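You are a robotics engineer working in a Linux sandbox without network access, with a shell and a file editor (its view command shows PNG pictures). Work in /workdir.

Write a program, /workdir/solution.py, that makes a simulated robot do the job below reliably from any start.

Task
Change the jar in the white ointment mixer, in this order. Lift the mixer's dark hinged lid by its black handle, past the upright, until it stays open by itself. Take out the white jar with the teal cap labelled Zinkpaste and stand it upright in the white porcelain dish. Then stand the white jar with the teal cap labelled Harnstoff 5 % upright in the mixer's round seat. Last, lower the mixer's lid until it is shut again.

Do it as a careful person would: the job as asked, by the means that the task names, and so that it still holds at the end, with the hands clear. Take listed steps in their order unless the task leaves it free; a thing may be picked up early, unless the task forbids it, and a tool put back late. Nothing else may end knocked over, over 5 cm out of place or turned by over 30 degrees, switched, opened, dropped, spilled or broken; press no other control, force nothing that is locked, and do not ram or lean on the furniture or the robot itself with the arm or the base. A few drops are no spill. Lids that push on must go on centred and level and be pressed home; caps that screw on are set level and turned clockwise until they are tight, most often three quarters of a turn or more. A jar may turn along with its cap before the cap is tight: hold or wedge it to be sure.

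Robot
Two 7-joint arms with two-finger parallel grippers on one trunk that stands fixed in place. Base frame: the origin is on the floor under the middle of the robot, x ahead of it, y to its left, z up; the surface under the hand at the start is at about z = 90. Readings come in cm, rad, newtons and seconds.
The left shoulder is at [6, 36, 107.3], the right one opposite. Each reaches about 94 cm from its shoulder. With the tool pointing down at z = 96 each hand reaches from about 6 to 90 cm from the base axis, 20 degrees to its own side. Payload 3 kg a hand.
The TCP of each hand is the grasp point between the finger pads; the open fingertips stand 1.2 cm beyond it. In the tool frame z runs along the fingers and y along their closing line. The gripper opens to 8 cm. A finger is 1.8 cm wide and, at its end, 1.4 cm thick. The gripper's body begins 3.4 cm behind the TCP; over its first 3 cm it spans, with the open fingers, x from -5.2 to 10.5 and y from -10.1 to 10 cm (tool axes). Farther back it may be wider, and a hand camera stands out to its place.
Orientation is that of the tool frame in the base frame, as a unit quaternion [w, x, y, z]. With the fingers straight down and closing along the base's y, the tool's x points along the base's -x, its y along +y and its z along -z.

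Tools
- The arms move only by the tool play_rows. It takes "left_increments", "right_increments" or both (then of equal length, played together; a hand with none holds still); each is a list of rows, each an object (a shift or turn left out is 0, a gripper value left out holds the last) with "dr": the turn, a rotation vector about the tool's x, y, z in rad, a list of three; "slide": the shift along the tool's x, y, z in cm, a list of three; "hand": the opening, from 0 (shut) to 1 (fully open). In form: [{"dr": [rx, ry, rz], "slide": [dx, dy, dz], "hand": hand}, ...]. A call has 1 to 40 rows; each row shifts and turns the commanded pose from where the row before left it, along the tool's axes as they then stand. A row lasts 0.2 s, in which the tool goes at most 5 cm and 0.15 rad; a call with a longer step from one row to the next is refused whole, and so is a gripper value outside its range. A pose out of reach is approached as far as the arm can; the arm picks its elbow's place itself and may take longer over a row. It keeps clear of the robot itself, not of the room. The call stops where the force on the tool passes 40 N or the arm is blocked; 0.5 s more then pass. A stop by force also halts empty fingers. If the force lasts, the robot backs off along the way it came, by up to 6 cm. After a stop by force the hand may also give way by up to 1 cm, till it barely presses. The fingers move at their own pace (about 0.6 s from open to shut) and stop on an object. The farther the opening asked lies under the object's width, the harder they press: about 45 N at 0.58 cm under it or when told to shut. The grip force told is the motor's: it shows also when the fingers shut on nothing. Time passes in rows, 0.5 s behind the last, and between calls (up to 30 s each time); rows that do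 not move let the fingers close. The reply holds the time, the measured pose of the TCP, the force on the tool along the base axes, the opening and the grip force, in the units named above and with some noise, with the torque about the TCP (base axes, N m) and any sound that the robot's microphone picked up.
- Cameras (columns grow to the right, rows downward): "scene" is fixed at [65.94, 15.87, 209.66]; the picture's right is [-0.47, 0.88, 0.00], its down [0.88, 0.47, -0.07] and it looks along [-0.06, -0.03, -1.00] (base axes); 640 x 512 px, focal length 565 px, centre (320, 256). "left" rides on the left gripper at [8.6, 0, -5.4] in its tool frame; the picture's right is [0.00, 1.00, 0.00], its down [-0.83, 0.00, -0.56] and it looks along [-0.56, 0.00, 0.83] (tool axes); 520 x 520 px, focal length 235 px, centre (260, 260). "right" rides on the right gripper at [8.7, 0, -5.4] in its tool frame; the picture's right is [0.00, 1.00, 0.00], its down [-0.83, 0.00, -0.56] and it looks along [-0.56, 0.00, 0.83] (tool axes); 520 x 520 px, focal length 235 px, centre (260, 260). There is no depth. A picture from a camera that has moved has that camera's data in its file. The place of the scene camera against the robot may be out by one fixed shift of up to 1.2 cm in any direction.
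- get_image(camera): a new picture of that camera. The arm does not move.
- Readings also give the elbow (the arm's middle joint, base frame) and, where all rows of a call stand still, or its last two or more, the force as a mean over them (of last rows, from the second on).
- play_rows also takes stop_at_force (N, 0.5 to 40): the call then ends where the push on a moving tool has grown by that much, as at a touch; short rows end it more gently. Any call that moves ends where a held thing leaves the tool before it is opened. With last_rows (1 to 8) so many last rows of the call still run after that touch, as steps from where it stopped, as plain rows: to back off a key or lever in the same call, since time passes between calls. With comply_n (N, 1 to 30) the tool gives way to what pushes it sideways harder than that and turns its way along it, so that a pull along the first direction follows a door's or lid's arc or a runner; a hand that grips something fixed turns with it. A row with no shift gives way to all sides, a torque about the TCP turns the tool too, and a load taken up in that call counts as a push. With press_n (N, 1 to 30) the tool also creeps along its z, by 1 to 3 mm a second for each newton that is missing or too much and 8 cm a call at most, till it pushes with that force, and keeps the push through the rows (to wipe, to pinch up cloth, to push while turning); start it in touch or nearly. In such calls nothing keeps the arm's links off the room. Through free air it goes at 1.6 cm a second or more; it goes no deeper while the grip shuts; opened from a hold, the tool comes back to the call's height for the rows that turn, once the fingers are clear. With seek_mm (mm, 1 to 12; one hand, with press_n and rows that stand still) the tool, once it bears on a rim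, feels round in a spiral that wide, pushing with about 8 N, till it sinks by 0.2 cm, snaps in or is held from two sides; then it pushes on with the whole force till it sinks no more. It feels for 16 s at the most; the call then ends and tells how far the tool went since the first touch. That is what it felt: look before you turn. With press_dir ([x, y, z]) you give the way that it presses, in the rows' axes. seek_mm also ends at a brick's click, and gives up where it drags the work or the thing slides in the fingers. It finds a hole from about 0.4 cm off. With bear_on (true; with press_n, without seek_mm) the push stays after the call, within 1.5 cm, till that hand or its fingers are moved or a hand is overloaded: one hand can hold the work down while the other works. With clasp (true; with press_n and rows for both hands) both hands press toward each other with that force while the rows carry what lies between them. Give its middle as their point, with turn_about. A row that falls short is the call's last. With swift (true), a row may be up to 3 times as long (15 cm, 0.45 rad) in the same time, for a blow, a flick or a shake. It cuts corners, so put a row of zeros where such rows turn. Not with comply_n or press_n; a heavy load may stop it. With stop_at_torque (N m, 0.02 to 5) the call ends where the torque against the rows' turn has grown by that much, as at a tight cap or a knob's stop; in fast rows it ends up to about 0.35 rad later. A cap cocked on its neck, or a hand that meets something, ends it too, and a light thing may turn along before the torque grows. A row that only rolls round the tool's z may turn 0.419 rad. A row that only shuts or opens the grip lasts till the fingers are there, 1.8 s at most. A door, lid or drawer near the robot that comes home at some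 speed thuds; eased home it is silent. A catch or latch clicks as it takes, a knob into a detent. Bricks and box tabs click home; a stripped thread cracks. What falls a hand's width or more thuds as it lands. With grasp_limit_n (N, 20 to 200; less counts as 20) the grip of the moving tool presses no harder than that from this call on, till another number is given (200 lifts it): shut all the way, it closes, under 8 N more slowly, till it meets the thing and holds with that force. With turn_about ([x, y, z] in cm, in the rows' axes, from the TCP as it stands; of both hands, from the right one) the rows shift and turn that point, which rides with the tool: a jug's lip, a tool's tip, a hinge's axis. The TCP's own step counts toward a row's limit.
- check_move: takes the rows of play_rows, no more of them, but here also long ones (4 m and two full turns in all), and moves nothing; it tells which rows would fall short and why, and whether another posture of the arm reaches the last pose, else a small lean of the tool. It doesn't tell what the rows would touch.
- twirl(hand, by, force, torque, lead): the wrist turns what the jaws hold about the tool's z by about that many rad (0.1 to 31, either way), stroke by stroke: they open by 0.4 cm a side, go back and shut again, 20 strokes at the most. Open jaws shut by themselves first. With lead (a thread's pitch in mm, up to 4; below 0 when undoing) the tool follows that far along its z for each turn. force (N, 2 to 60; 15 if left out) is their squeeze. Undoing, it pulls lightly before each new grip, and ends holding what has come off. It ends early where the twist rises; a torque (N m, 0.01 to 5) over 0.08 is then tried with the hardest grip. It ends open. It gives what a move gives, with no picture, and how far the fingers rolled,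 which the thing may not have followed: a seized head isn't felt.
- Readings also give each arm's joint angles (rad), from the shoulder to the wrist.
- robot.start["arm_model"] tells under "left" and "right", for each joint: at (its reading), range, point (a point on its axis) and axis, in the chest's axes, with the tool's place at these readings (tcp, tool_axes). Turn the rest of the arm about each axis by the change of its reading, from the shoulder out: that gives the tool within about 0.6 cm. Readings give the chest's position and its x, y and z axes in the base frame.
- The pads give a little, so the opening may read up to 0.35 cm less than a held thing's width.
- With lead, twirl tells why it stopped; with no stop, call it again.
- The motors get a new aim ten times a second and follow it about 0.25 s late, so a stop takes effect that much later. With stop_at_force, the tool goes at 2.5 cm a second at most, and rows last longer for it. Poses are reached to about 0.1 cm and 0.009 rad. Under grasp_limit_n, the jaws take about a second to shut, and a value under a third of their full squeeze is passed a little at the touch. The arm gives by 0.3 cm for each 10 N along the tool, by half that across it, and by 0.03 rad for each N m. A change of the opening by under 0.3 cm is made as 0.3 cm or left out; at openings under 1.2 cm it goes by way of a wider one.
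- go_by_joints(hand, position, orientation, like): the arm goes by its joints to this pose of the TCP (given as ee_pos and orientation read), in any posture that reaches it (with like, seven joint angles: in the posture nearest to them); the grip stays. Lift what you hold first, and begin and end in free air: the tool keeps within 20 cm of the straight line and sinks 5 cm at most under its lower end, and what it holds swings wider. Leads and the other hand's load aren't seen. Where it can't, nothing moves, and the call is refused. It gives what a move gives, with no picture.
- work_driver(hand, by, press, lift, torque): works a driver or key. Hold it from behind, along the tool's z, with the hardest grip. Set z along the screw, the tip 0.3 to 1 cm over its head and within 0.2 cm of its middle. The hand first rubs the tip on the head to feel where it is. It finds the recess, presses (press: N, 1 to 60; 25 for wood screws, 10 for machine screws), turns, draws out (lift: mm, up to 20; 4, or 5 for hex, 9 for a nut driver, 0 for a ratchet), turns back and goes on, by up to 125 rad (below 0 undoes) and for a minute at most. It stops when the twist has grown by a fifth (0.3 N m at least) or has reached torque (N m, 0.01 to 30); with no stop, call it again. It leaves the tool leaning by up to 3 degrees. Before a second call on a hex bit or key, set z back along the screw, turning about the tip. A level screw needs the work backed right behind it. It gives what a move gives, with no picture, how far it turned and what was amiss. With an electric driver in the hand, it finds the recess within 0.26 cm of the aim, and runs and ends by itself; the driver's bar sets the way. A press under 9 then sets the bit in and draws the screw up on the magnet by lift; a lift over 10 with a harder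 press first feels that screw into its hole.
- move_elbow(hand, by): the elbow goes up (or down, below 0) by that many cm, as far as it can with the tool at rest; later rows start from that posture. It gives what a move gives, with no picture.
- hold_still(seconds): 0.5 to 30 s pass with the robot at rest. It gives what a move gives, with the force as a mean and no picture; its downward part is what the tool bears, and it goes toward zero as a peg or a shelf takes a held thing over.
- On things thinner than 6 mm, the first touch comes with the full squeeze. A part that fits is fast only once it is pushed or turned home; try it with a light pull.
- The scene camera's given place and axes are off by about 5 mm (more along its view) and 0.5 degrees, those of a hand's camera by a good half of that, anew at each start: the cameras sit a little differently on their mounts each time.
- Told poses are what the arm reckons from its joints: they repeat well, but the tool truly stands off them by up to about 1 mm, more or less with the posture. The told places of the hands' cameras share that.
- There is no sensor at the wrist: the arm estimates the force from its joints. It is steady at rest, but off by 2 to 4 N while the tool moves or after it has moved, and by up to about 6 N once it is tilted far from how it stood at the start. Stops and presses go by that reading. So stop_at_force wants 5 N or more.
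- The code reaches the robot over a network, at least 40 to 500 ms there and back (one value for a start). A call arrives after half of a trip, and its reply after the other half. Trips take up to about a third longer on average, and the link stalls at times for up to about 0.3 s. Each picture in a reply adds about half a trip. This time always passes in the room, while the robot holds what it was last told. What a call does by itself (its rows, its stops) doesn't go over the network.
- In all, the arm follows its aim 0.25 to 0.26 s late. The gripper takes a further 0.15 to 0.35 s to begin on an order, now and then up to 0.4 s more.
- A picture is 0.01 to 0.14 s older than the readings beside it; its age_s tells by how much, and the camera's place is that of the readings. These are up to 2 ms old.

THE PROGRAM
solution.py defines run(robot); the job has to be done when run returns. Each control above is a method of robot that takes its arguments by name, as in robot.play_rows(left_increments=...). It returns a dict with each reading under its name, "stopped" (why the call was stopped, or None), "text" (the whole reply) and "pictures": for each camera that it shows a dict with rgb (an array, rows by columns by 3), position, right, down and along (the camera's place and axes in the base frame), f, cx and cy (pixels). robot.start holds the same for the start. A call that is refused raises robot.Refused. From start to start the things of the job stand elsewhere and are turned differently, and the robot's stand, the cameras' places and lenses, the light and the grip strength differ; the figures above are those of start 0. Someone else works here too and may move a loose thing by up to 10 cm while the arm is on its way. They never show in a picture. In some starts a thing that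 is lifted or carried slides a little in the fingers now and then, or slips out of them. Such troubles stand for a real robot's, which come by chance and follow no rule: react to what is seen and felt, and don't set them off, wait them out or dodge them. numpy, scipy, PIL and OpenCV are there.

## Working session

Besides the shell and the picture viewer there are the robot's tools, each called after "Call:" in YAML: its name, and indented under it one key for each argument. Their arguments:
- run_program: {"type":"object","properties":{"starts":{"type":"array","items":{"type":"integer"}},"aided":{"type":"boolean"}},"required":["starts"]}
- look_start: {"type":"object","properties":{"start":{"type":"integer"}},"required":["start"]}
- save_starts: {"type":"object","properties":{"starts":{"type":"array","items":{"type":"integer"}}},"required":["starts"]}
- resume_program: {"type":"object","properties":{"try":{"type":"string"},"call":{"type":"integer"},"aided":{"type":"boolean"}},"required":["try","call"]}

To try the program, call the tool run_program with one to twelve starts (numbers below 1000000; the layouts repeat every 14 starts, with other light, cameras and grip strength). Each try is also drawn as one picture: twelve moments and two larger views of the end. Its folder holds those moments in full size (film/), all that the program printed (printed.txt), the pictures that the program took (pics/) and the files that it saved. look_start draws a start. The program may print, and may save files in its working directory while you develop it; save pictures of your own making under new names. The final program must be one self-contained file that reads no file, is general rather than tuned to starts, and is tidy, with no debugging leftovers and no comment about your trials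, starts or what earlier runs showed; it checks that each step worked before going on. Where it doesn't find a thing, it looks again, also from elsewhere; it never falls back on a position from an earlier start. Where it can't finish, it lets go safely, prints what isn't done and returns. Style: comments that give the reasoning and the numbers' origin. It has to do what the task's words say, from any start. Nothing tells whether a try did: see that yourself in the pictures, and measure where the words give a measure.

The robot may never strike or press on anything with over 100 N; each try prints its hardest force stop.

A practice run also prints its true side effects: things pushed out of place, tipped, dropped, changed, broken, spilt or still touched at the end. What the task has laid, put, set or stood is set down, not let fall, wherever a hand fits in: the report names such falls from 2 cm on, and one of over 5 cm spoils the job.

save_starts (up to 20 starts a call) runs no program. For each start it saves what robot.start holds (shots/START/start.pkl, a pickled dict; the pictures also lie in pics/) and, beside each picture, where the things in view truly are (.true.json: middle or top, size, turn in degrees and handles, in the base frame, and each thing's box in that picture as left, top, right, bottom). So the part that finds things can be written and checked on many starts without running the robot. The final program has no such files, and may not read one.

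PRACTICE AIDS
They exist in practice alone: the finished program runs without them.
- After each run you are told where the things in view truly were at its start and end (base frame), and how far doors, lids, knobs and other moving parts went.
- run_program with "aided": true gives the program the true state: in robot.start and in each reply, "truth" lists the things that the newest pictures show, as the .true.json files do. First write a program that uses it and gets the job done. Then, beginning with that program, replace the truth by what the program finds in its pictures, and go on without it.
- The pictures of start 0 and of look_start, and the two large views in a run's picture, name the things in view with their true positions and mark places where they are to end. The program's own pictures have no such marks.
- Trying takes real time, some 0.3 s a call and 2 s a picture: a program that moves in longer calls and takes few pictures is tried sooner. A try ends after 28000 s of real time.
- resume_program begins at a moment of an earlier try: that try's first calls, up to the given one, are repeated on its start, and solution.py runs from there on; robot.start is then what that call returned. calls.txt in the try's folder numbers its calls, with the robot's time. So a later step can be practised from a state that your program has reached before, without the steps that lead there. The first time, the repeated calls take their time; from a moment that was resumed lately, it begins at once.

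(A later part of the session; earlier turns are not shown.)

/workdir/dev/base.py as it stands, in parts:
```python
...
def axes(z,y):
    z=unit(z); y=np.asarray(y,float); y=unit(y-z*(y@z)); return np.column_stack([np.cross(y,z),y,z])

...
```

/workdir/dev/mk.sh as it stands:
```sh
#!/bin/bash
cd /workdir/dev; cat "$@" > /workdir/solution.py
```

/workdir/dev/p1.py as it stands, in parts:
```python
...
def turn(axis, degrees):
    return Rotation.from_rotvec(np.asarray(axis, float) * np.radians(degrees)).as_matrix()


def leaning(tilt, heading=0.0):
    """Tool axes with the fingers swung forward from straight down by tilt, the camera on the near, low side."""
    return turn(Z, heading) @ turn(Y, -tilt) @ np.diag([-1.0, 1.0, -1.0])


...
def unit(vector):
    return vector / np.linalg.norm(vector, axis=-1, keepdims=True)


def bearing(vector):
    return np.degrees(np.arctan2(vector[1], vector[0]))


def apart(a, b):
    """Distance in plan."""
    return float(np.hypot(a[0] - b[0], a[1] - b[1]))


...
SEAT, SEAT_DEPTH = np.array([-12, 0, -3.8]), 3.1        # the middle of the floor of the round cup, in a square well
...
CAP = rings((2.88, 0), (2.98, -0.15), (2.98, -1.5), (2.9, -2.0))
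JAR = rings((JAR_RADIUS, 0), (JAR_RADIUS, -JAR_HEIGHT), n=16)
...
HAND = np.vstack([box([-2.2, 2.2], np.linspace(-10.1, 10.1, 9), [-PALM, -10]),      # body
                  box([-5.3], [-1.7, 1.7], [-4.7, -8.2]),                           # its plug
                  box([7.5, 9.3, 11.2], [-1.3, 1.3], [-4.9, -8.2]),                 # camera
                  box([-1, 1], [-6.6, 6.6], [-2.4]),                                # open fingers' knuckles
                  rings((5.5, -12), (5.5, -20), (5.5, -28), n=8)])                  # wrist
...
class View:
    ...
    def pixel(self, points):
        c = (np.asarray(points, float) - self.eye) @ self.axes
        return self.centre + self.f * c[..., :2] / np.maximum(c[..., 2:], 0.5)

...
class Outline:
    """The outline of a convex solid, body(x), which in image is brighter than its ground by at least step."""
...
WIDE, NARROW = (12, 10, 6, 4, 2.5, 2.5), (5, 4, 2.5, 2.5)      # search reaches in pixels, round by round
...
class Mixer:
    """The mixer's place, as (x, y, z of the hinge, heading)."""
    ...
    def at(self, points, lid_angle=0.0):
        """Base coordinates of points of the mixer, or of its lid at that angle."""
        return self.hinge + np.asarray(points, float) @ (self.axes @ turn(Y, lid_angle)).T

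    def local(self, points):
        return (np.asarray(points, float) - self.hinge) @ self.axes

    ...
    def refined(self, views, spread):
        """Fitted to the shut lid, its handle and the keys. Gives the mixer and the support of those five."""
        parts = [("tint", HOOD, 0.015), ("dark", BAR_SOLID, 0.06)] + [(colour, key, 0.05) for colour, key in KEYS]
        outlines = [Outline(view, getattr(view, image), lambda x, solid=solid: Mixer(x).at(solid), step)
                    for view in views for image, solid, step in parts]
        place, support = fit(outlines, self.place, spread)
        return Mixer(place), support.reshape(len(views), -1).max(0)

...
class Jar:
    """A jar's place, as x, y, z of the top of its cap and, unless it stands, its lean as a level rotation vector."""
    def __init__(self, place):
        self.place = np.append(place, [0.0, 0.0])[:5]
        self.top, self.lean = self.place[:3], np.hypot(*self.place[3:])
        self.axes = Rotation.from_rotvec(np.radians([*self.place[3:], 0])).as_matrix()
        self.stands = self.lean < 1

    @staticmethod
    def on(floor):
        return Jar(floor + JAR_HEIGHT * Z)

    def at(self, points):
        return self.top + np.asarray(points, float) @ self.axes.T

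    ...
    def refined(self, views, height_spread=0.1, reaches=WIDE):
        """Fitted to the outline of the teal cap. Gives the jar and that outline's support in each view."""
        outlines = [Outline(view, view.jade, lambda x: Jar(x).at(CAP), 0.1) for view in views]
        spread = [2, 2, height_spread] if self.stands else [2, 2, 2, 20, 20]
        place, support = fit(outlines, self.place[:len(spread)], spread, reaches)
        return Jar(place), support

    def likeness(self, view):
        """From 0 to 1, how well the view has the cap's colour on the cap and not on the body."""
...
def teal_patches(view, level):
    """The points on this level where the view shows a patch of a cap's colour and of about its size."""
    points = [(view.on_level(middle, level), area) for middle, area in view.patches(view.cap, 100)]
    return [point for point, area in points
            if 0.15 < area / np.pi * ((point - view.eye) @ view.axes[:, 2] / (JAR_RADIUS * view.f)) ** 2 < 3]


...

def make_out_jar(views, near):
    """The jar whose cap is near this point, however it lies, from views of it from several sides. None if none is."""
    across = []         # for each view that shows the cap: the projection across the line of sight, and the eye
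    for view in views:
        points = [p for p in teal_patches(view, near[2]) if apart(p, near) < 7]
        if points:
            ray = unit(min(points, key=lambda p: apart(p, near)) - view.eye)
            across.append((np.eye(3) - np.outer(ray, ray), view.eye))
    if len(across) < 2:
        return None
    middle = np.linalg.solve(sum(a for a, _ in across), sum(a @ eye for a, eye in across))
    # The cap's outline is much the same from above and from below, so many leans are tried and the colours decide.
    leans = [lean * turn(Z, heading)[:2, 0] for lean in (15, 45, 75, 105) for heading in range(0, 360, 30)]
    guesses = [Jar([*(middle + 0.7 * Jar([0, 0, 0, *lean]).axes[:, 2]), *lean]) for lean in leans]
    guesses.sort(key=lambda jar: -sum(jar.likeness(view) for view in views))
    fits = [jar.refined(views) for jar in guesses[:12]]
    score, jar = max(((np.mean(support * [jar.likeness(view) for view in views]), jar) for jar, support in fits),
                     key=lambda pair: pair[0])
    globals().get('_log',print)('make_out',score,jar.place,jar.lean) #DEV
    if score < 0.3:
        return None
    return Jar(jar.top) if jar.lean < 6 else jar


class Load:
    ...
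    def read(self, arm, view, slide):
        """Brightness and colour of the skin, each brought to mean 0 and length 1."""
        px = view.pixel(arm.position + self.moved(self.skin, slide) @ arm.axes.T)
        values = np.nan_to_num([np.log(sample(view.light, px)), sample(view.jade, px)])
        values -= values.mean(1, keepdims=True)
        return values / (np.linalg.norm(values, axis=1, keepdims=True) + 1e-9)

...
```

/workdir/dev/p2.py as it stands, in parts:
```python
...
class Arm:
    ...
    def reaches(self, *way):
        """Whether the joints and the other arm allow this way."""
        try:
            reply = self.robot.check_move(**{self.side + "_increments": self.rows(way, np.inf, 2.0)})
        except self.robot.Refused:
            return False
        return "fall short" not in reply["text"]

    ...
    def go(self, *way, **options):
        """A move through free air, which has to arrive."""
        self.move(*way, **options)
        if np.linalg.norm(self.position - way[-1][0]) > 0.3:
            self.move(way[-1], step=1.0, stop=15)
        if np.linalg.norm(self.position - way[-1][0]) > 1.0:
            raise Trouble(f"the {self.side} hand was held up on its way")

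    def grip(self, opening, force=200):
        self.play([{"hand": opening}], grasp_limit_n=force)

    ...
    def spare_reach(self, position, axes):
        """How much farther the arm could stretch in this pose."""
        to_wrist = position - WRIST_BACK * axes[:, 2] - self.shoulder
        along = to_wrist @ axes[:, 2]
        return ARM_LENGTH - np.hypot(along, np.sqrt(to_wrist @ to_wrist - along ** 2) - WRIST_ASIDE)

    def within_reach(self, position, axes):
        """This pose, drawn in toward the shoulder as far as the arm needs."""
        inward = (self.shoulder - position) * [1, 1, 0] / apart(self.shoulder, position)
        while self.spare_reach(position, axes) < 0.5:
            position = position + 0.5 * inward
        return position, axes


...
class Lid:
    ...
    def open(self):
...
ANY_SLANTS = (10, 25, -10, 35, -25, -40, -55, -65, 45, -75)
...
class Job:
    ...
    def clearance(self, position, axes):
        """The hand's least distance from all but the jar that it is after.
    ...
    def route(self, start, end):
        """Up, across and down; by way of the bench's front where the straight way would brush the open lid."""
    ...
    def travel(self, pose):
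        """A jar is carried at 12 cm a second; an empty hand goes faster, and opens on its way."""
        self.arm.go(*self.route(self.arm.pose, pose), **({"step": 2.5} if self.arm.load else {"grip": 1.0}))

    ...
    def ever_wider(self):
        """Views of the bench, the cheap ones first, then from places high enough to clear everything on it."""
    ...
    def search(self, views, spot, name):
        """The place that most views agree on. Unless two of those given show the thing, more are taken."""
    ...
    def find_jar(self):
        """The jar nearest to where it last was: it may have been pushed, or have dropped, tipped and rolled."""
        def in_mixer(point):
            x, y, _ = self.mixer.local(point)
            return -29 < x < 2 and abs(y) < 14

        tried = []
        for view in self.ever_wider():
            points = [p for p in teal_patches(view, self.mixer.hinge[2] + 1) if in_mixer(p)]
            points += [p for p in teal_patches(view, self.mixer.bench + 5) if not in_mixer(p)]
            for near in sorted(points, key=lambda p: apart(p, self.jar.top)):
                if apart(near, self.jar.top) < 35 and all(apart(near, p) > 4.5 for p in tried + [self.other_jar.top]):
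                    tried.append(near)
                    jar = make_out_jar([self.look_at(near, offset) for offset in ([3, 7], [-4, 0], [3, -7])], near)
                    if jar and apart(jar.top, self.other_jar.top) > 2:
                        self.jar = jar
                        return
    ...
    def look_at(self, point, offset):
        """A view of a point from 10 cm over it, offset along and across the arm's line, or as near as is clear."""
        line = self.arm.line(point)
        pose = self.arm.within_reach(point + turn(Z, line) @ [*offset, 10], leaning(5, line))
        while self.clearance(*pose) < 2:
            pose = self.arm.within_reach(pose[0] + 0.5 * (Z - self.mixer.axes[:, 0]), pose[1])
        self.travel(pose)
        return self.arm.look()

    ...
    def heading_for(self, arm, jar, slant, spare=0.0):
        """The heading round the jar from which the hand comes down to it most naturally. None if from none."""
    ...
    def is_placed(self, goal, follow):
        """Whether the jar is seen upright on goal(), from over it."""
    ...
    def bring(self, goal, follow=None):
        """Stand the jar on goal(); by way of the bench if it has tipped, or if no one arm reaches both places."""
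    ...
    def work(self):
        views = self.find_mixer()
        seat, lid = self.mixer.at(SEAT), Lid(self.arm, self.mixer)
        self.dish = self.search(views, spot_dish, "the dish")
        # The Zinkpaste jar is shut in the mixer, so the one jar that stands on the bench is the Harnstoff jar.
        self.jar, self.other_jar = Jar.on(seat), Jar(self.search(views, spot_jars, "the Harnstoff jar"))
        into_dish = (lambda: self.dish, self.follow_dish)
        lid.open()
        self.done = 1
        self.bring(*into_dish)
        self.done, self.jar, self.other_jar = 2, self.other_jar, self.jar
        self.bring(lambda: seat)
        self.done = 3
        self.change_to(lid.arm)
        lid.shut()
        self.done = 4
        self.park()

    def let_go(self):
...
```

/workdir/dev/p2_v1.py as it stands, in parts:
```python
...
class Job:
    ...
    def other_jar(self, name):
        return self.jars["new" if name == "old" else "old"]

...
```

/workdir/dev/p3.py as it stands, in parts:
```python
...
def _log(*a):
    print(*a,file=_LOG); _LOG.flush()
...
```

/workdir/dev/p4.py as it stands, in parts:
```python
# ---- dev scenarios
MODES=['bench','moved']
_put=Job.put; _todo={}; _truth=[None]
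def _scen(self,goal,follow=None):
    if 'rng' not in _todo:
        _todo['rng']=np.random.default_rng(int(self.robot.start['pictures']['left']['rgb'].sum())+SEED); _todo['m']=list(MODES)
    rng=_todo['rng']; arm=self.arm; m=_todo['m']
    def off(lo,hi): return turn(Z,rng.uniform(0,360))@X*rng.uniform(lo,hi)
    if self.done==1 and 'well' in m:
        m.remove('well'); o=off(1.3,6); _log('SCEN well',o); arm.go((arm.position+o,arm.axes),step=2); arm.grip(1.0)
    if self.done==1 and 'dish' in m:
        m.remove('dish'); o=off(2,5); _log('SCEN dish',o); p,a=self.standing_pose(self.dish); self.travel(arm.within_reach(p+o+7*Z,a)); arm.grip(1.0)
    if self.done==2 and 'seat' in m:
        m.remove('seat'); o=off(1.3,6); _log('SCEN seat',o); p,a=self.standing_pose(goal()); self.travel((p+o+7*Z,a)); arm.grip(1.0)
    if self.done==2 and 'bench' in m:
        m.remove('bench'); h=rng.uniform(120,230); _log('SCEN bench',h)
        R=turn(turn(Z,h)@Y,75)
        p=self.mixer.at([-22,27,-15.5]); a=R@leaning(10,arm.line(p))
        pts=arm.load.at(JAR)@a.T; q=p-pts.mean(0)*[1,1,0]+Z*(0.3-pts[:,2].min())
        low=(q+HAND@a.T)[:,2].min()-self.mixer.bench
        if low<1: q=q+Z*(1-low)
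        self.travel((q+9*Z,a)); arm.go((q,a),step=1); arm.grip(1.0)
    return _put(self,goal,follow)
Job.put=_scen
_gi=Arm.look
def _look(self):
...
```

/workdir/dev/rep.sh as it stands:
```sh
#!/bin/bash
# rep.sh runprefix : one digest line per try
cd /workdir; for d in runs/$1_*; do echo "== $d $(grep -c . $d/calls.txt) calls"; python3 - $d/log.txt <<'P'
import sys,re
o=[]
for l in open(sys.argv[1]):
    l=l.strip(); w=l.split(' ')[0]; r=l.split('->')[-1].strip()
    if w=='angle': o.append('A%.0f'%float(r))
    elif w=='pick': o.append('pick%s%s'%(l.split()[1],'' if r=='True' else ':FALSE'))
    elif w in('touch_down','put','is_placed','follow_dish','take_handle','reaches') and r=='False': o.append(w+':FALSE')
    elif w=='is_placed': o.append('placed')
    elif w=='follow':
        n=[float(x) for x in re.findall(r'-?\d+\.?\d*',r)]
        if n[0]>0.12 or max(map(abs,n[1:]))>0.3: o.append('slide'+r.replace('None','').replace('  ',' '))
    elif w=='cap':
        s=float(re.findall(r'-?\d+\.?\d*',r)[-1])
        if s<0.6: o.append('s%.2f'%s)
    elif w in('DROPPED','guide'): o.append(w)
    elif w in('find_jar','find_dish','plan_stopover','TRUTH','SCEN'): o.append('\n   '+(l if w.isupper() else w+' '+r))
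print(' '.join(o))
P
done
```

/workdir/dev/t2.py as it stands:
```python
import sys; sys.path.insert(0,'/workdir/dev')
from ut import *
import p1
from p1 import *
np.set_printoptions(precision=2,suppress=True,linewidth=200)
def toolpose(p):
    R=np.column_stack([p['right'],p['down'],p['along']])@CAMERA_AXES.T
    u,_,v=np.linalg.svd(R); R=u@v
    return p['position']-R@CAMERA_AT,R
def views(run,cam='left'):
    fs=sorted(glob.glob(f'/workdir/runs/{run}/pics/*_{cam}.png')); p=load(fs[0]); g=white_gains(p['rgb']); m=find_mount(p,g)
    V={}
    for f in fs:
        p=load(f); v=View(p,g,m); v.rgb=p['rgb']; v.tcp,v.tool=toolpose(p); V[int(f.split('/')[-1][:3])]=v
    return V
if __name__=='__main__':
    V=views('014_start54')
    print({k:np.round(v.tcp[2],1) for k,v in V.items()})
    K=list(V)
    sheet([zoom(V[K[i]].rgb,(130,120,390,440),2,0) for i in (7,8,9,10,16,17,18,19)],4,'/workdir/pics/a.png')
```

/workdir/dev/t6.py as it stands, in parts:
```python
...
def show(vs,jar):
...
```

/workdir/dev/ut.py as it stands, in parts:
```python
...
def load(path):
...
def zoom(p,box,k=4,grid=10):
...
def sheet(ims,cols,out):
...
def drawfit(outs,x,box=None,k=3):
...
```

```bash
cd /workdir/dev; ./rep.sh 026; tail -14 ../runs/026_start11/log.txt | cut -c1-170; tail -12 ../runs/026_start13/log.txt | cut -c1-170
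```

```text
== runs/026_start10 119 calls

   SCEN moved the dish [-0.03  2.88  0.  ] 
   SCEN moved the Harnstoff jar [ 1.95 -4.8   0.  ] A-0 A84 guide A101 pick(10) 
   find_dish None follow_dish:FALSE placed s0.00 pick(10):FALSE 
   find_jar None [53.02 11.07 97.56  0.    0.  ] 
   TRUTH lean 0 dir 0  err top 0.08 axis 0.0 pick(10) 
   SCEN bench 128.31402703181763 DROPPED 
   find_jar None [ 76.28  30.12 106.12  -5.35  10.85] 
   TRUTH lean 86 dir -103  err top 39.04 axis 93.5 
   plan_stopover ([63.35  8.11 90.04] left -25) pick(-25):FALSE 
   find_jar None [82.65 52.57 93.08 44.15 72.99] 
   TRUTH lean 90 dir -30  err top 0.13 axis 4.9
== runs/026_start11 73 calls

   SCEN moved the dish [-2.82 -0.13  0.  ] 
   SCEN moved the Harnstoff jar [ 6.62 -1.07  0.  ] A-0 A100 pick(10) 
   find_dish None follow_dish:FALSE placed s0.09 pick(10):FALSE 
   find_jar None [48.04 11.06 97.52  0.    0.  ] 
   TRUTH lean 0 dir 0  err top 0.08 axis 0.0 pick(10) 
   SCEN bench 211.18427870415462
== runs/026_start13 73 calls

   SCEN moved the dish [2.84 4.8  0.  ] 
   SCEN moved the Harnstoff jar [ 9.23 -2.72  0.  ] A-0 A100 pick(10) 
   find_dish None follow_dish:FALSE placed s0.09 pick(10):FALSE 
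   find_jar None [48.06  5.96 97.52  0.    0.  ] 
   TRUTH lean 0 dir 0  err top 0.08 axis 0.0 pick(10) 
   SCEN bench 189.99811251550335
== runs/026_start9 66 calls

   SCEN moved the dish [-6.69 -4.16  0.  ] 
   SCEN moved the Harnstoff jar [-0.44 -2.06  0.  ] A-0 A100 pick(10) 
   find_dish None follow_dish:FALSE placed pick(10) 
   SCEN bench 122.32615616305533 DROPPED 
   find_jar None [77.89 56.95 93.09 22.89 71.68] 
   TRUTH lean 90 dir -16  err top 0.69 axis 14.8
    t99 l [ 60.42  56.25 105.87] w 5.76 F [2.8, -7.2, -1.6] q6 0.96 
    t100 l [ 60.39  56.13 105.17] w 5.76 F [1.1, -5.8, -1.5] q6 0.974 
    t106 l [ 47.87  11.07 104.  ] w 5.76 F [1.1, -0.5, 0.0] q6 0.901 
follow  -> None 0.04 [ 0.06  0.02 -0.03]
    t107 l [48.03 11.03 99.77] w 5.76 F [3.5, -1.1, 0.6] q6 0.777 
follow  -> None 0.03 [0.02 0.03 0.02]
    t111 l [48.09 11.07 95.12] w 5.76 F [0.6, -0.9, 3.2] q6 0.618 stopped in row 18 (left hand): TOUCH
touch_down ([47.99 11.02 95.16] R) -> True 
follow  -> None 0.03 [ 0.02  0.04 -0.03]
    t112 l [48.03 11.06 95.14] w 7.96 F [0.4, -1.3, 2.7] q6 0.618 
    t114 l [ 47.96  11.07 104.16] w 7.96 F [2.1, -0.9, 1.4] q6 0.909 
put (. None) -> True 
    t115 l [ 47.97  11.08 104.13] w 7.96 F [1.7, -1.0, 1.8] q6 0.909 
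    t119 l [ 46.7   11.53 111.96] w 7.96 F [1.1, -1.5, -0.1] q6 1.131 
    t134 l [ 47.99   6.01 104.05] w 5.8 F [-1.3, 0.9, -2.0] q6 1.107 
follow  -> None 0.03 [-0.07 -0.02  0.04]
    t137 l [48.02  6.   99.69] w 5.8 F [-2.0, 2.1, -1.6] q6 1.012 
follow  -> None 0.03 [-0.09 -0.02  0.08]
    t142 l [47.91  6.02 95.15] w 5.8 F [-2.0, 0.6, -0.5] q6 0.925 stopped in row 18 (left hand): TOUCH
touch_down ([47.99  6.01 95.16] R) -> True 
follow  -> None 0.01 [-0.03 -0.03  0.03]
    t144 l [47.91  6.02 95.15] w 8.0 F [-2.2, 0.5, -0.5] q6 0.925 
    t146 l [ 47.9    6.09 104.16] w 8.0 F [-1.3, 1.0, -2.0] q6 1.096 
put (. None) -> True 
    t147 l [ 47.9    6.08 104.15] w 8.0 F [-1.4, 1.1, -1.9] q6 1.096 
    t151 l [ 46.44   6.59 112.05] w 8.0 F [-1.1, 2.6, -1.3] q6 1.258 
```

```bash
cd /workdir; grep -h "^make_out " runs/02[1-6]_*/log.txt | awk '{printf "%.2f ", $2; $1="";$2=""; print}' | sort -n | cut -c1-90; awk '/SCEN bench/{f=1} f{print}' runs/026_start10/log.txt | cut -c1-150 | head -48; ls runs/026_start10/pics | grep png | tail -22 | tr '\n' ' '; ls runs/026_start9/pics | grep png | tail -8 | tr '\n' ' '
```

```text
0.17   [ 71.32 30.06 105.98 -2. 10.8 ] 10.986042938343372
0.18   [ 71.35 29.88 106.05 3.46 11.65] 12.151695049076356
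0.21   [ 76.21 29.64 106.29 18.51 8.06] 20.1863304137262
0.31   [ 76.28 30.12 106.12 -5.35 10.85] 12.098953895371501
0.36   [65.64 -1.57 94.28 21.33 70.08] 73.25475864570483
0.55   [77.89 56.95 93.09 22.89 71.68] 75.24382898061434
0.58   [ 66.66 -2.79 94.12 -49.16 -70.92] 86.29373833201372
0.68   [82.65 52.57 93.08 44.15 72.99] 85.30608824570578
0.70   [85.31 -3.03 96.88 58.82 -2.44] 58.87201709102848
0.73   [ 71.62 20.93 108.75 55.34 0.66] 55.339560702080234
0.73   [ 79.93 31.77 108.05 -26.75 43.89] 51.3952107930708
0.80   [ 69.32 21.36 108.86 48.93 -30.27] 57.53833900235958
0.80   [ 69.39 21.36 108.87 48.75 -29.75] 57.1118733260991
0.83   [ 64.87 23.3 108.58 10.4 -8.69] 13.555046876617574
0.86   [59.72 56.72 97.51 0.99 1.02] 1.4224754678444378
0.88   [ 64.39 22.9 108.41 16.19 -15.19] 22.200063736514437
0.91   [ 64.55 18.43 108.6 16.45 -14.89] 22.183440576134714
0.91   [52.53 0.36 97.52 1.5 0.9 ] 1.7455045471908952
0.94   [58.16 52.22 97.59 -0.72 -0.44] 0.8493490950448873
0.95   [ 69. 15.32 108.87 53.76 -13.98] 55.545659646791115
0.95   [ 71.53 25.04 109.39 0.38 1.62] 1.662840509319576
0.96   [53.91 -5.06 97.58 -0.29 -0.24] 0.3704553204715076
0.96   [58.57 54.12 97.47 -0.75 -0.76] 1.0729970858053821
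0.96   [68.75 -0.91 98.15 0.12 0.36] 0.3775678570342173
0.97   [48.04 11.06 97.52 0.98 0.5 ] 1.1011750744307331
0.97   [59.76 2.22 97.52 0.21 0.32] 0.37813278024148356
0.98   [ 67.52 -4.49 96.74 53.92 -27.39] 60.47821324935732
0.98   [53.02 11.07 97.56 0.38 0.22] 0.43759658915463084
0.98   [57.92 -0.94 97.52 0.23 -0.43] 0.4913295637919217
0.98   [84.89 3.08 98.36 2.17 1.47] 2.619395147417063
0.99   [48.06 5.96 97.52 1.31 1.24] 1.8034032008427103
SCEN bench 128.31402703181763
    t147 l [ 65.28  58.24 109.44] w 5.81 F [-0.6, -1.4, 1.3] q6 1.464 
    t149 l [ 65.54  58.19 109.38] w 5.81 F [-1.8, -2.9, 0.1] q6 1.482 
    t152 l [ 65.54  58.25 100.38] w 5.81 F [0.1, -1.1, 2.0] q6 1.539 
    t153 l [ 65.55  58.21 100.4 ] w 7.99 F [0.4, -0.9, 1.6] q6 1.529 
DROPPED
    t154 l [ 65.54  58.21 100.39] w 7.99 F [0.4, -0.9, 1.5] q6 1.529 
    t156 l [ 67.65  66.1  104.05] w 7.99 F [-0.6, -2.6, 1.2] q6 1.646 
carry (left 10 . None) -> False 
    t162 l [ 82.59  51.24 105.72] w 7.99 F [0.6, 0.1, 0.4] q6 1.47 
    t165 l [ 81.76  44.96 107.47] w 7.99 F [-0.5, -0.2, 2.9] q6 1.442 
    t168 l [ 80.55  38.43 109.11] w 7.99 F [-2.8, 0.2, 2.2] q6 1.429 
make_out_jar ([88.28 45.38 95.04]) -> None 
    t171 l [ 77.75  33.62 116.46] w 7.99 F [-1.1, -0.1, 1.7] q6 1.529 
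    t173 l [ 69.87  27.51 116.58] w 7.99 F [0.3, -0.1, 2.1] q6 1.36 
    t176 l [ 75.75  19.63 116.61] w 7.99 F [-1.0, 0.0, 1.4] q6 1.52 
make_out 0.30646906592681894 [ 76.28  30.12 106.12  -5.35  10.85] 12.098953895371501
make_out_jar ([ 73.81  26.94 106.54]) -> [ 76.28  30.12 106.12  -5.35  10.85] 
find_jar () -> None [ 76.28  30.12 106.12  -5.35  10.85]
TRUTH lean 86 dir -103  err top 39.04 axis 93.5
reaches (([ 75.75  19.63 116.61] R) ([ 75.75  19.63 116.61] R) ([ 75.73  24.85 115.33] R) ([ 75.71  30.08 114.04] R) ([ 75.71  30.08 114.04] R) ([ 75.
plan_stopover ([ 76.4   30.09 101.74]) -> ([63.35  8.11 90.04] left -25) 
    t185 l [ 75.82  29.98 113.07] w 7.99 F [-0.7, -0.2, 1.6] q6 1.098 
cap [ 76.28  30.12 106.12  -5.35  10.85] -> ([ 77.62  30.36 107.33  -2.69   8.92] [0.81])
    t187 l [ 77.26  30.27 109.87] w 7.99 F [-0.1, -1.2, 2.9] q6 0.979 
cap [ 77.62  30.36 107.33  -2.69   8.92] -> ([ 77.43  30.17 107.18   8.    -5.06] [0.44 0.67])
    t190 l [ 77.46  30.29 105.19] w 7.99 F [0.1, 0.4, 2.3] q6 0.513 
cap [ 77.43  30.17 107.18   8.    -5.06] -> ([ 77.58  30.29 106.9   -0.76   0.71] [0.65])
    t193 l [ 77.45  30.29 105.19] w 7.44 F [-0.2, -0.7, 2.2] q6 0.504 
    t195 l [ 77.46  30.29 105.19] w 7.99 F [-0.2, -0.7, 2.2] q6 0.504 
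    t197 l [ 77.86  29.53 114.1 ] w 7.99 F [-0.3, 0.7, 1.3] q6 0.71 
pick (-25) -> False 
carry (left -25 .) -> False 
    t205 l [ 79.16  36.61 116.46] w 7.99 F [-0.5, 0.6, 1.5] q6 1.592 
    t207 l [ 71.57  30.26 116.55] w 7.99 F [-0.3, -1.1, 1.1] q6 1.426 
    t210 l [ 77.95  22.78 116.56] w 7.99 F [-0.7, 0.0, 0.7] q6 1.578 
make_out 0.21089581255098747 [ 76.21  29.64 106.29  18.51   8.06] 20.1863304137262
make_out_jar ([ 75.56  29.9  106.54]) -> None 
    t214 l [ 80.84  59.75 104.82] w 7.99 F [-0.2, 0.2, 1.6] q6 1.489 
    t215 l [ 80.57  60.01 105.06] w 7.99 F [0.0, -2.2, 0.6] q6 1.487 
    t219 l [ 78.2   52.44 105.01] w 7.99 F [-0.9, -0.3, 0.7] q6 1.358 
    t222 l [ 81.62  46.79 107.03] w 7.99 F [-2.0, -1.0, 1.1] q6 1.459 
make_out 0.6836632983329576 [82.65 52.57 93.08 44.15 72.99] 85.30608824570578
make_out_jar ([82.09 53.36 95.04]) -> [82.65 52.57 93.08 44.15 72.99] 
find_jar () -> None [82.65 52.57 93.08 44.15 72.99]
TRUTH lean 90 dir -30  err top 0.13 axis 4.9
    t224 l [ 81.63  46.75 107.04] w 7.99 F [-1.0, 0.1, 0.0] q6 1.457 
    t228 l [ 80.86  46.55 114.95] w 7.99 F [-0.4, -0.4, -0.7] q6 1.627 
091_left.png 093_left.png 102_left.png 103_right.png 105_left.png 108_left.png 110_left.png 112_left.png 114_left.png 117_left.png 118_left.png 119_right.png 122_left.png 125_left.png 127_left.png 132_left.png 134_left.png 137_left.png 139_left.png 142_left.png 145_left.png 147_left.png 060_left.png 062_left.png 070_left.png 071_right.png 072_scene.png 074_left.png 077_left.png 079_left.png 
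```

```bash
cd /workdir/dev; cat > t8.py <<'E'
from t6 import *
V=views('026_start10'); W=views('026_start9')
ims=[]
for k in (112,114,117): 
    v=V[k]; c=v.pixel([76.3,30.1,104]).astype(int); b=(c[0]-80,c[1]-80,c[0]+80,c[1]+80)
    im=v.rgb.copy(); ims.append(zoom(im,b,2,0))
im=V[114].rgb.copy(); im[V[114].cap]=[255,0,0]; c=V[114].pixel([76.3,30.1,104]).astype(int); ims.append(zoom(im,(c[0]-80,c[1]-80,c[0]+80,c[1]+80),2,0))
ims+=[i.resize((320,320)) for i in show([W[k] for k in (74,77,79)],Jar([77.89,56.95,93.09,22.89,71.68]))]
ims+=[Image.fromarray(W[77].rgb).resize((320,320))]
sheet(ims,4,'/workdir/pics/a.png')
for k in (112,114,117):
    v=V[k]; m=v.cap; print(k,m.sum(),np.percentile(v.jade[m],[10,50,90]),np.percentile(v.light[m],[10,50,90]),np.percentile(v.teal[m],[10,50,90]))
E
python3 t8.py
```

```text
112 2542 [0.39 0.46 0.57] [0.18 0.32 0.6 ] [0.42 0.51 0.62]
114 2345 [0.38 0.42 1.1 ] [0.19 0.28 0.55] [0.34 0.49 0.56]
117 2879 [0.38 0.41 0.47] [0.25 0.33 0.4 ] [0.47 0.51 0.56]
```

View /workdir/pics/a.png

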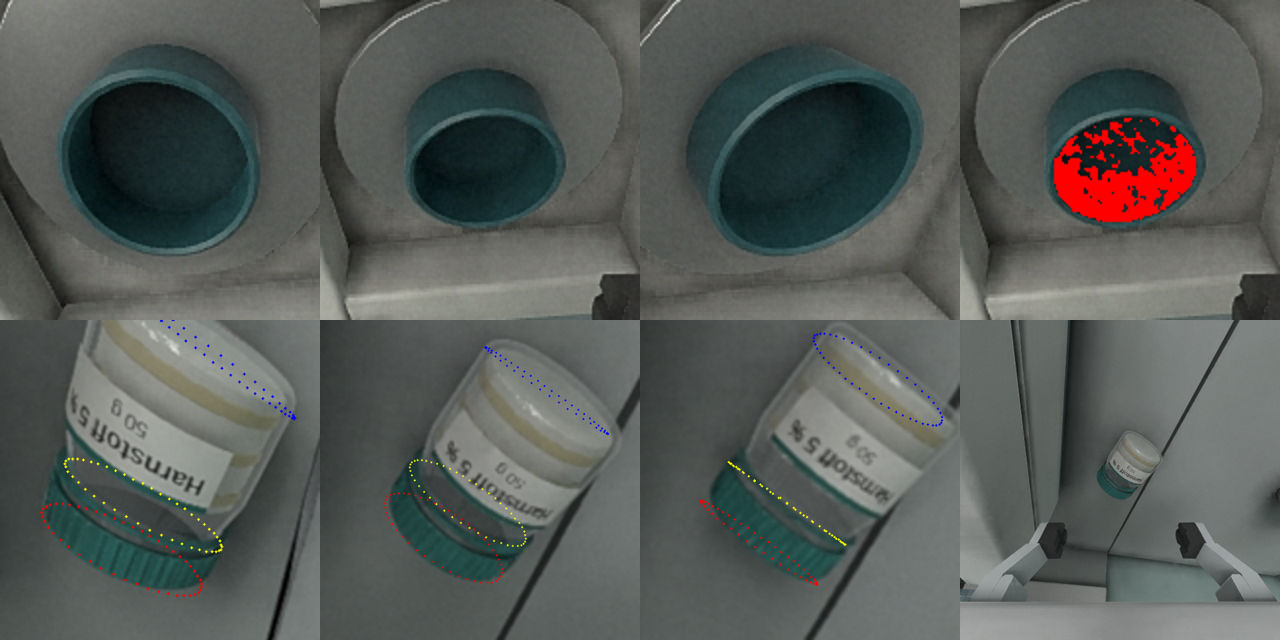

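```bash
cd /workdir/dev; cat > t9.py <<'E'
import sys,pickle,time
src=open('/workdir/dev/p1.py').read()+open('/workdir/dev/p2.py').read()
exec(src)
np.set_printoptions(precision=1,suppress=True,linewidth=200)
class R: pass
r=R(); r.start=pickle.load(open('/workdir/shots/0/start.pkl','rb'))
job=Job(r)
def tipped(top,lean,d): return Jar([*top,*(lean*turn(Z,d+90)[:2,0])])
def holds(jar): return [(arm.side[0],s) for arm in job.arms for s in ANY_SLANTS if job.heading_for(arm,jar,s) is not None]
if __name__=='__main__':
  for hx,ym in ((83.5,25),(83.5,35),(88.5,30)):
    job.mixer=m=Mixer([hx,ym,105.5,0]); job.dish=np.array([68,ym-27,90.7]); print('mixer',hx,ym)
    job.other_jar=Jar([hx-35.5,ym-19,97.53])
    print(' cup  ',[(d,(holds(tipped(m.at([-12,0,3.35])+4.2*turn(Z,d)[:,0],56,d)) or [None])[0]) for d in range(-180,180,30)])
    job.other_jar=Jar.on(job.dish)
    print(' bench',[(d,(holds(tipped(np.array([hx-35.5,ym-19,93])+(3+7.5)*turn(Z,d)[:,0]*(1 if abs(d)<100 else .4),90,d)) or [None])[0]) for d in range(-180,180,30)])
E
python3 t9.py
```

```text
mixer 83.5 25
 cup   [(-180, ('l', 10)), (-150, ('l', 10)), (-120, ('l', 10)), (-90, ('l', 10)), (-60, ('l', 35)), (-30, ('l', 45)), (0, None), (30, ('l', 45)), (60, ('l', 35)), (90, ('l', 10)), (120, ('l', 10)), (150, ('l', 10))]
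 bench [(-180, ('l', -55)), (-150, ('l', -55)), (-120, ('l', -55)), (-90, ('l', 45)), (-60, ('l', -65)), (-30, None), (0, None), (30, None), (60, None), (90, None), (120, ('l', -75)), (150, ('l', -55))]
mixer 83.5 35
 cup   [(-180, ('l', 10)), (-150, ('l', 10)), (-120, ('l', 10)), (-90, ('l', 10)), (-60, ('l', 35)), (-30, ('l', 45)), (0, None), (30, ('l', 45)), (60, ('l', 35)), (90, ('l', 10)), (120, ('l', 10)), (150, ('l', 10))]
 bench [(-180, ('l', -55)), (-150, ('l', -55)), (-120, ('l', -55)), (-90, ('l', 45)), (-60, ('l', -65)), (-30, None), (0, None), (30, None), (60, None), (90, None), (120, ('l', -75)), (150, ('l', -55))]
mixer 88.5 30
 cup   [(-180, ('l', 10)), (-150, ('l', 10)), (-120, ('l', 10)), (-90, ('l', 10)), (-60, ('l', 35)), (-30, ('l', -75)), (0, None), (30, ('l', 45)), (60, ('l', 35)), (90, ('l', 10)), (120, ('l', 10)), (150, ('l', 10))]
 bench [(-180, ('l', -55)), (-150, ('l', -55)), (-120, ('l', -55)), (-90, ('l', 45)), (-60, ('l', -75)), (-30, None), (0, None), (30, None), (60, None), (90, None), (120, ('l', -75)), (150, ('l', -55))]
```

```bash
cd /workdir/dev; python3 - <<'E'
s=open('p1.py').read()
def rep(a,b):
    global s
    assert s.count(a)==1,a
    s=s.replace(a,b)
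rep('''        self.top, self.lean = self.place[:3], np.hypot(*self.place[3:])
''','''        self.top, self.lean = self.place[:3], np.hypot(*self.place[3:])
        if self.lean > 68:          # propped on the seat's or the dish's rim it leans by up to 60; past that it lies
            self.place[3:] *= 90 / self.lean
            self.lean = 90
''')
rep('''def make_out_jar(views, near):
    """The jar whose cap is near this point, however it lies, from views of it from several sides. None if none is."""
''','''def make_out_jar(views, near, floor):
    """The jar on floor whose cap is near this point, however it lies, from views from several sides. Else None."""
''')
rep('''for lean in (15, 45, 75, 105) for''','''for lean in (15, 35, 55, 90) for''')
rep('''    if score < 0.3:
        return None
''','''    # The shade in the empty seat is almost a cap's colour, but a jar with its cap there would be sunk in the floor.
    if score < 0.3 or jar.at(JAR)[:, 2].min() < floor - 1.5:
        return None
''')
open('p1.py','w').write(s)
s=open('p2.py').read()
rep('''        while self.spare_reach(position, axes) < 0.5:
            position = position + 0.5 * inward
        return position, axes
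''','''        nearer = (position + way * inward for way in np.arange(0, apart(self.shoulder, position), 0.5))
        return next((p for p in nearer if self.spare_reach(p, axes) > 0.5), position), axes
''')
rep('''        def in_mixer(point):
            x, y, _ = self.mixer.local(point)
            return -29 < x < 2 and abs(y) < 14

        tried = []
        for view in self.ever_wider():
            points = [p for p in teal_patches(view, self.mixer.hinge[2] + 1) if in_mixer(p)]
            points += [p for p in teal_patches(view, self.mixer.bench + 5) if not in_mixer(p)]
            for near in sorted(points, key=lambda p: apart(p, self.jar.top)):
                if apart(near, self.jar.top) < 35 and all(apart(near, p) > 4.5 for p in tried + [self.other_jar.top]):
                    tried.append(near)
                    jar = make_out_jar([self.look_at(near, offset) for offset in ([3, 7], [-4, 0], [3, -7])], near)
                    if jar and apart(jar.top, self.other_jar.top) > 2:
''','''        well, bench = self.mixer.at(SEAT)[2], self.mixer.bench

        def floor_at(point):
            x, y, _ = self.mixer.local(point)
            return well if -29 < x < 2 and abs(y) < 14 else bench

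        tried = []
        for view in self.ever_wider():
            # The middle of a cap is 3 to 7 cm up, as the jar lies or stands.
            points = [p for floor in (well, bench) for p in teal_patches(view, floor + 5) if floor_at(p) == floor]
            for near in sorted(points, key=lambda p: apart(p, self.jar.top)):
                if apart(near, self.jar.top) < 35 and all(apart(near, p) > 4.5 for p in tried + [self.other_jar.top]):
                    tried.append(near)
                    views = [self.look_at(near, offset) for offset in ([3, 7], [-4, 0], [3, -7])]
                    jar = make_out_jar(views, near, floor_at(near))
                    if jar and apart(jar.top, self.other_jar.top) > 2:
''')
rep('''        pose = self.arm.within_reach(point + turn(Z, line) @ [*offset, 10], leaning(5, line))
        while self.clearance(*pose) < 2:
            pose = self.arm.within_reach(pose[0] + 0.5 * (Z - self.mixer.axes[:, 0]), pose[1])
        self.travel(pose)
''','''        position, up_and_out = point + turn(Z, line) @ [*offset, 10], Z - self.mixer.axes[:, 0]
        for way in np.arange(0, 25, 0.5):
            pose = self.arm.within_reach(position + way * up_and_out, leaning(5, line))
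            if self.clearance(*pose) > 2:
                self.travel(pose)
                break
''')
rep('''        self.bring(lambda: seat)
        self.done = 3
''','''        self.bring(lambda: seat)
        # The dish has been out of sight meanwhile, and the Zinkpaste jar still has to stand in it.
        self.done, self.jar, self.other_jar = 3, self.other_jar, self.jar
        if not self.is_placed(*into_dish):
            self.find_jar()
            self.bring(*into_dish)
''')
open('p2.py','w').write(s)
E
cat > t10.py <<'E'
from t6 import *
for run,ks,near,fl in (('026_start9',(74,77,79),(77,57,95),90),('026_start10',(112,114,117),(73.8,26.9,106.7),101.7),('026_start10',(142,145,147),(82,53.4,95),90),('023_start6',(43,45,48),(66.6,-2.8,95),90)):
    V=views(run); jar=make_out_jar([V[k] for k in ks],np.array(near,float),fl)
    print(run,jar and (jar.top,bearing(jar.axes[:,2]),jar.at(JAR)[:,2].min()))
V=views('023_start7'); ks=list(V)[-4:]; print(ks)
jar=make_out_jar([V[k] for k in ks[:3]],np.array([65,-1.5,95.]),90); print(jar and (jar.top,bearing(jar.axes[:,2])))
E
python3 t10.py
```

```text
make_out 0.2142069150804086 [77.32 56.89 93.44 29.69 51.42] 59.38081175513319
026_start9 None
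make_out 0.2994996813190276 [ 76.33  30.04 106.12  -2.85  10.76] 11.127409393071096
026_start10 None
make_out 0.6114700483472264 [82.48 52.7  93.04 44.06 78.48] 90
026_start10 (array([82.48, 52.7 , 93.04]), np.float64(-29.308231344786446), np.float64(90.08049427976901))
make_out 0.5017014359002809 [ 66.64  -2.8   94.09 -50.79 -74.3 ] 90
023_start6 (array([66.64, -2.8 , 94.09]), np.float64(145.64447274915796), np.float64(91.15664283537714))
[61, 64, 66, 69]
make_out 0.2945758216228825 [65.56 -1.56 94.75 20.73 62.68] 66.02305985165323
None
```

```bash
cd /workdir/dev; cat > t10.py <<'E'
from t6 import *
def tj(body,lid):
    u=unit(np.array(lid)-body); lean=np.degrees(np.arccos(u[2])); return Jar([*(np.array(lid)+0.78*u),*(lean*turn(Z,bearing(u)+90)[:2,0])])
ims=[]
for run,ks,T in (('026_start9',(74,77,79),tj((73.4,58.2,93),(76.5,57.3,93))),('023_start7',(61,64,66),tj((61.3,-.5,93.9),(64.4,-1.2,94.1)))):
    V=views(run); vs=[V[k] for k in ks]
    print(T.place,[round(T.likeness(v),2) for v in vs])
    for reach in (WIDE,NARROW):
        j,s=T.refined(vs,0.1,reach); print('  ',j.place,s,[round(j.likeness(v),2) for v in vs])
    for v in vs:
        o=Outline(v,v.jade,lambda x: Jar(x).at(CAP),0.1); o.search(T.place,4); ims.append(drawfit([o],T.place).resize((330,330)))
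    v=vs[1]; im=v.rgb.copy(); im[v.cap]=[255,0,0]; c=v.pixel(T.top).astype(int); ims.append(zoom(im,(c[0]-55,c[1]-70,c[0]+55,c[1]+40),3,0))
sheet(ims,4,'/workdir/pics/a.png')
E
python3 t10.py
```

```text
[77.25 57.08 93.   25.09 86.43] [np.float64(0.96), np.float64(0.96), np.float64(0.97)]
   [77.27 57.13 92.92 23.42 86.9 ] [0.62 0.61 0.62] [np.float64(0.98), np.float64(0.96), np.float64(0.98)]
   [77.27 57.13 92.92 23.41 86.9 ] [0.62 0.61 0.62] [np.float64(0.98), np.float64(0.96), np.float64(0.98)]
[65.16 -1.37 94.15 19.82 87.79] [np.float64(0.48), np.float64(0.92), np.float64(0.57)]
   [65.03 -1.38 93.98 18.91 87.99] [0.53 0.57 0.58] [np.float64(0.93), np.float64(0.95), np.float64(0.93)]
   [65.03 -1.38 93.98 18.81 88.01] [0.53 0.57 0.59] [np.float64(0.93), np.float64(0.95), np.float64(0.93)]
```

View /workdir/pics/a.png

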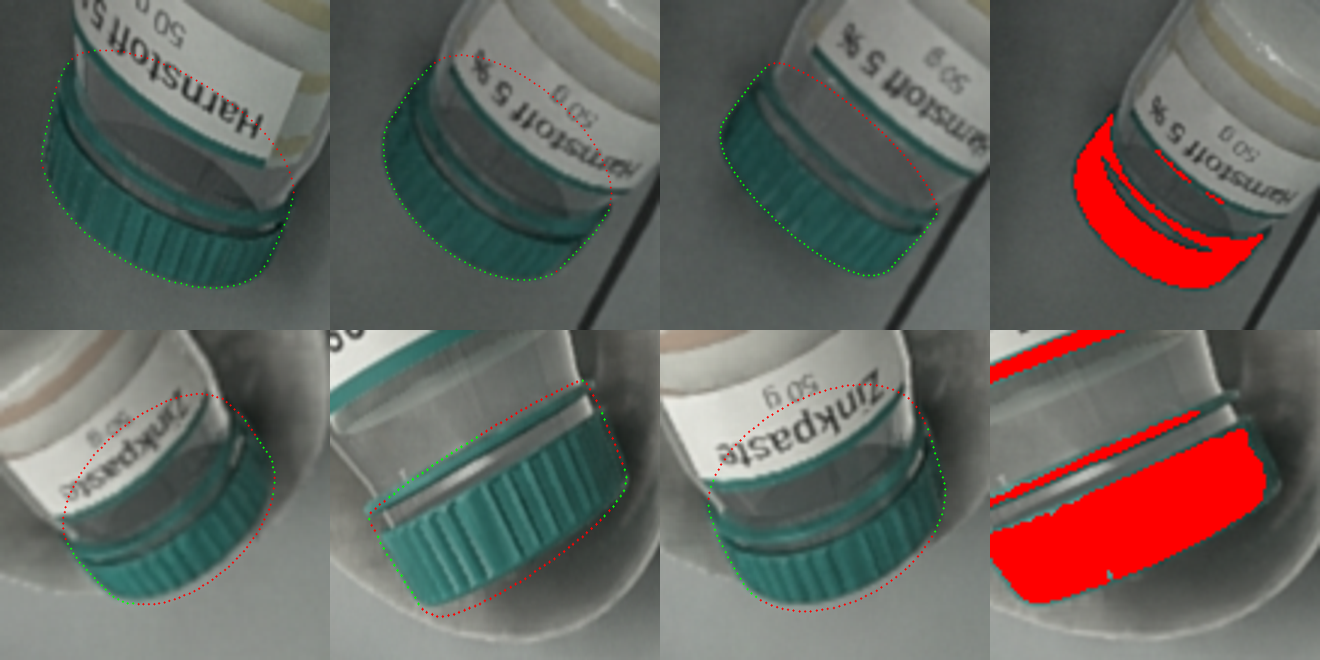

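```bash
cd /workdir/dev; python3 - <<'E'
s=open('p1.py').read()
def rep(a,b):
    global s
    assert s.count(a)==1,a
    s=s.replace(a,b)
rep('''    guesses = [Jar([*(middle + 0.7 * Jar([0, 0, 0, *lean]).axes[:, 2]), *lean]) for lean in leans]
''','''    # From below only the cap's near side shows, so its middle may be a centimetre or so farther off.
    guesses = [Jar([*(middle + 0.7 * Jar([0, 0, 0, *lean]).axes[:, 2] - lower * Z), *lean])
               for lean in leans for lower in (0, 1, 2)]
''')
open('p1.py','w').write(s)
E
cat > t10.py <<'E'
from t6 import *
import re
# every make_out of the scenario runs, against what was found then
for d in sorted(glob.glob('/workdir/runs/02[236]_*')):
    run=d.split('/')[-1]; L=open(d+'/log.txt').read().split('\n'); V=None
    calls=[l.split() for l in open(d+'/calls.txt')]
    for i,l in enumerate(L):
        if l.startswith('make_out_jar') and L[i-1].startswith('make_out '):
            near=np.array([float(x) for x in re.findall(r'-?\d+\.?\d*',l.split('->')[0])]); tl=[x for x in L[:i] if x.startswith('    t')][-3:]
            P=[np.array([float(x) for x in re.findall(r'-?\d+\.?\d*',x.split('[')[1].split(']')[0])]) for x in tl]
            cam='left' if tl[0].split()[1]=='l' else 'right'; V=views(run,cam)
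            vs=[min(V.values(),key=lambda v:np.linalg.norm(v.tcp-p)) for p in P]
            out=[]; p1._log=lambda *a:out.append(a); t=time.time()
            jar=make_out_jar(vs,near,101.7 if near[2]>100 else 90)
            o=[float(x) for x in re.findall(r'-?\d+\.?\d*',L[i-1])]
            print(run,'%.2f -> %.2f'%(o[0],out[0][1]),'lean %.0f -> %.0f'%(o[-1],out[0][3]),'d %.2f'%np.linalg.norm(out[0][2][:3]-o[1:4]),'OK' if jar else None,'%.1fs'%(time.time()-t))
E
python3 t10.py
```

```text
022_start1 0.91 -> 0.91 lean 22 -> 22 d 0.00 OK 0.2s
022_start1 0.98 -> 0.98 lean 0 -> 0 d 0.01 OK 0.2s
022_start1 0.96 -> 0.96 lean 1 -> 1 d 0.01 OK 0.2s
022_start2 0.73 -> 0.72 lean 51 -> 51 d 0.01 OK 0.2s
022_start3 0.80 -> 0.77 lean 57 -> 56 d 0.07 OK 0.2s
022_start3 0.96 -> 0.96 lean 0 -> 0 d 0.01 OK 0.2s
022_start3 0.94 -> 0.95 lean 1 -> 1 d 0.01 OK 0.2s
022_start4 0.18 -> 0.19 lean 12 -> 12 d 0.03 None 0.2s
022_start4 0.83 -> 0.84 lean 14 -> 13 d 0.01 OK 0.2s
022_start4 0.91 -> 0.91 lean 2 -> 2 d 0.00 OK 0.2s
022_start4 0.86 -> 0.87 lean 1 -> 2 d 0.04 OK 0.2s
023_start5 0.98 -> 0.98 lean 60 -> 61 d 0.02 OK 0.2s
023_start5 0.96 -> 0.96 lean 0 -> 0 d 0.01 OK 0.2s
023_start6 0.58 -> 0.50 lean 86 -> 90 d 0.04 OK 0.2s
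023_start7 0.95 -> 0.95 lean 2 -> 2 d 0.01 OK 0.2s
023_start7 0.36 -> 0.58 lean 73 -> 90 d 0.69 OK 0.2s
023_start8 0.70 -> 0.62 lean 59 -> 58 d 0.03 OK 0.2s
023_start8 0.98 -> 0.87 lean 3 -> 3 d 0.00 OK 0.2s
023_start8 0.97 -> 0.97 lean 0 -> 0 d 0.01 OK 0.2s
026_start10 0.98 -> 0.98 lean 0 -> 0 d 0.01 OK 0.2s
026_start10 0.31 -> 0.30 lean 12 -> 12 d 0.08 None 0.2s
026_start10 0.21 -> 0.22 lean 20 -> 90 d 1.43 None 0.2s
026_start10 0.68 -> 0.61 lean 85 -> 90 d 0.22 OK 0.2s
026_start11 0.97 -> 0.97 lean 1 -> 1 d 0.01 OK 0.2s
026_start13 0.99 -> 0.99 lean 2 -> 2 d 0.01 OK 0.2s
026_start9 0.55 -> 0.60 lean 75 -> 90 d 0.67 OK 0.2s
```

```bash
cd /workdir/dev; sed -i 's/if score < 0.3 or jar.at/if score < 0.4 or jar.at/' p1.py; python3 - <<'E'
s=open('p4.py').read()
a=s.index("    if self.done==2 and 'bench' in m:"); b=s.index("    return _put(self,goal,follow)")
s=s[:a]+'''    if self.done==2 and 'bench' in m:
        m.remove('bench')
        for _ in range(200):
            h=rng.uniform(0,360); R=turn(turn(Z,h)@Y,72)
            p=self.mixer.at([rng.uniform(-31,-26),rng.choice([-25,24]),-15.5]); a=R@leaning(10,rng.uniform(0,360))
            pts=arm.load.at(JAR)@a.T; q=p-pts.mean(0)*[1,1,0]+Z*(0.3-pts[:,2].min())
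            low=(q+HAND@a.T)[:,2].min()-self.mixer.bench
            if low<2: q=q+Z*(2-low)
            if low>0 and abs(a[2,1])<0.3 and apart(p,self.dish)>15 and self.clearance(q,a)>1.8 and self.clearance(q+9*Z,a)>1.8 and arm.reaches(*self.route(arm.pose,(q+9*Z,a)),(q,a)):
                _log('SCEN bench',h,p); self.travel((q+9*Z,a)); arm.go((q,a),step=1); arm.grip(1.0)
'''+s[b:]
s=s.replace("MODES=['bench','moved']","MODES=['bench','well']").replace("o=off(1.3,6); _log('SCEN well'","o=off(1.0,2.6); _log('SCEN well'")
open('p4.py','w').write(s)
E
./mk.sh p1.py p2.py p3.py p4.py
```

```text
(no output)
```

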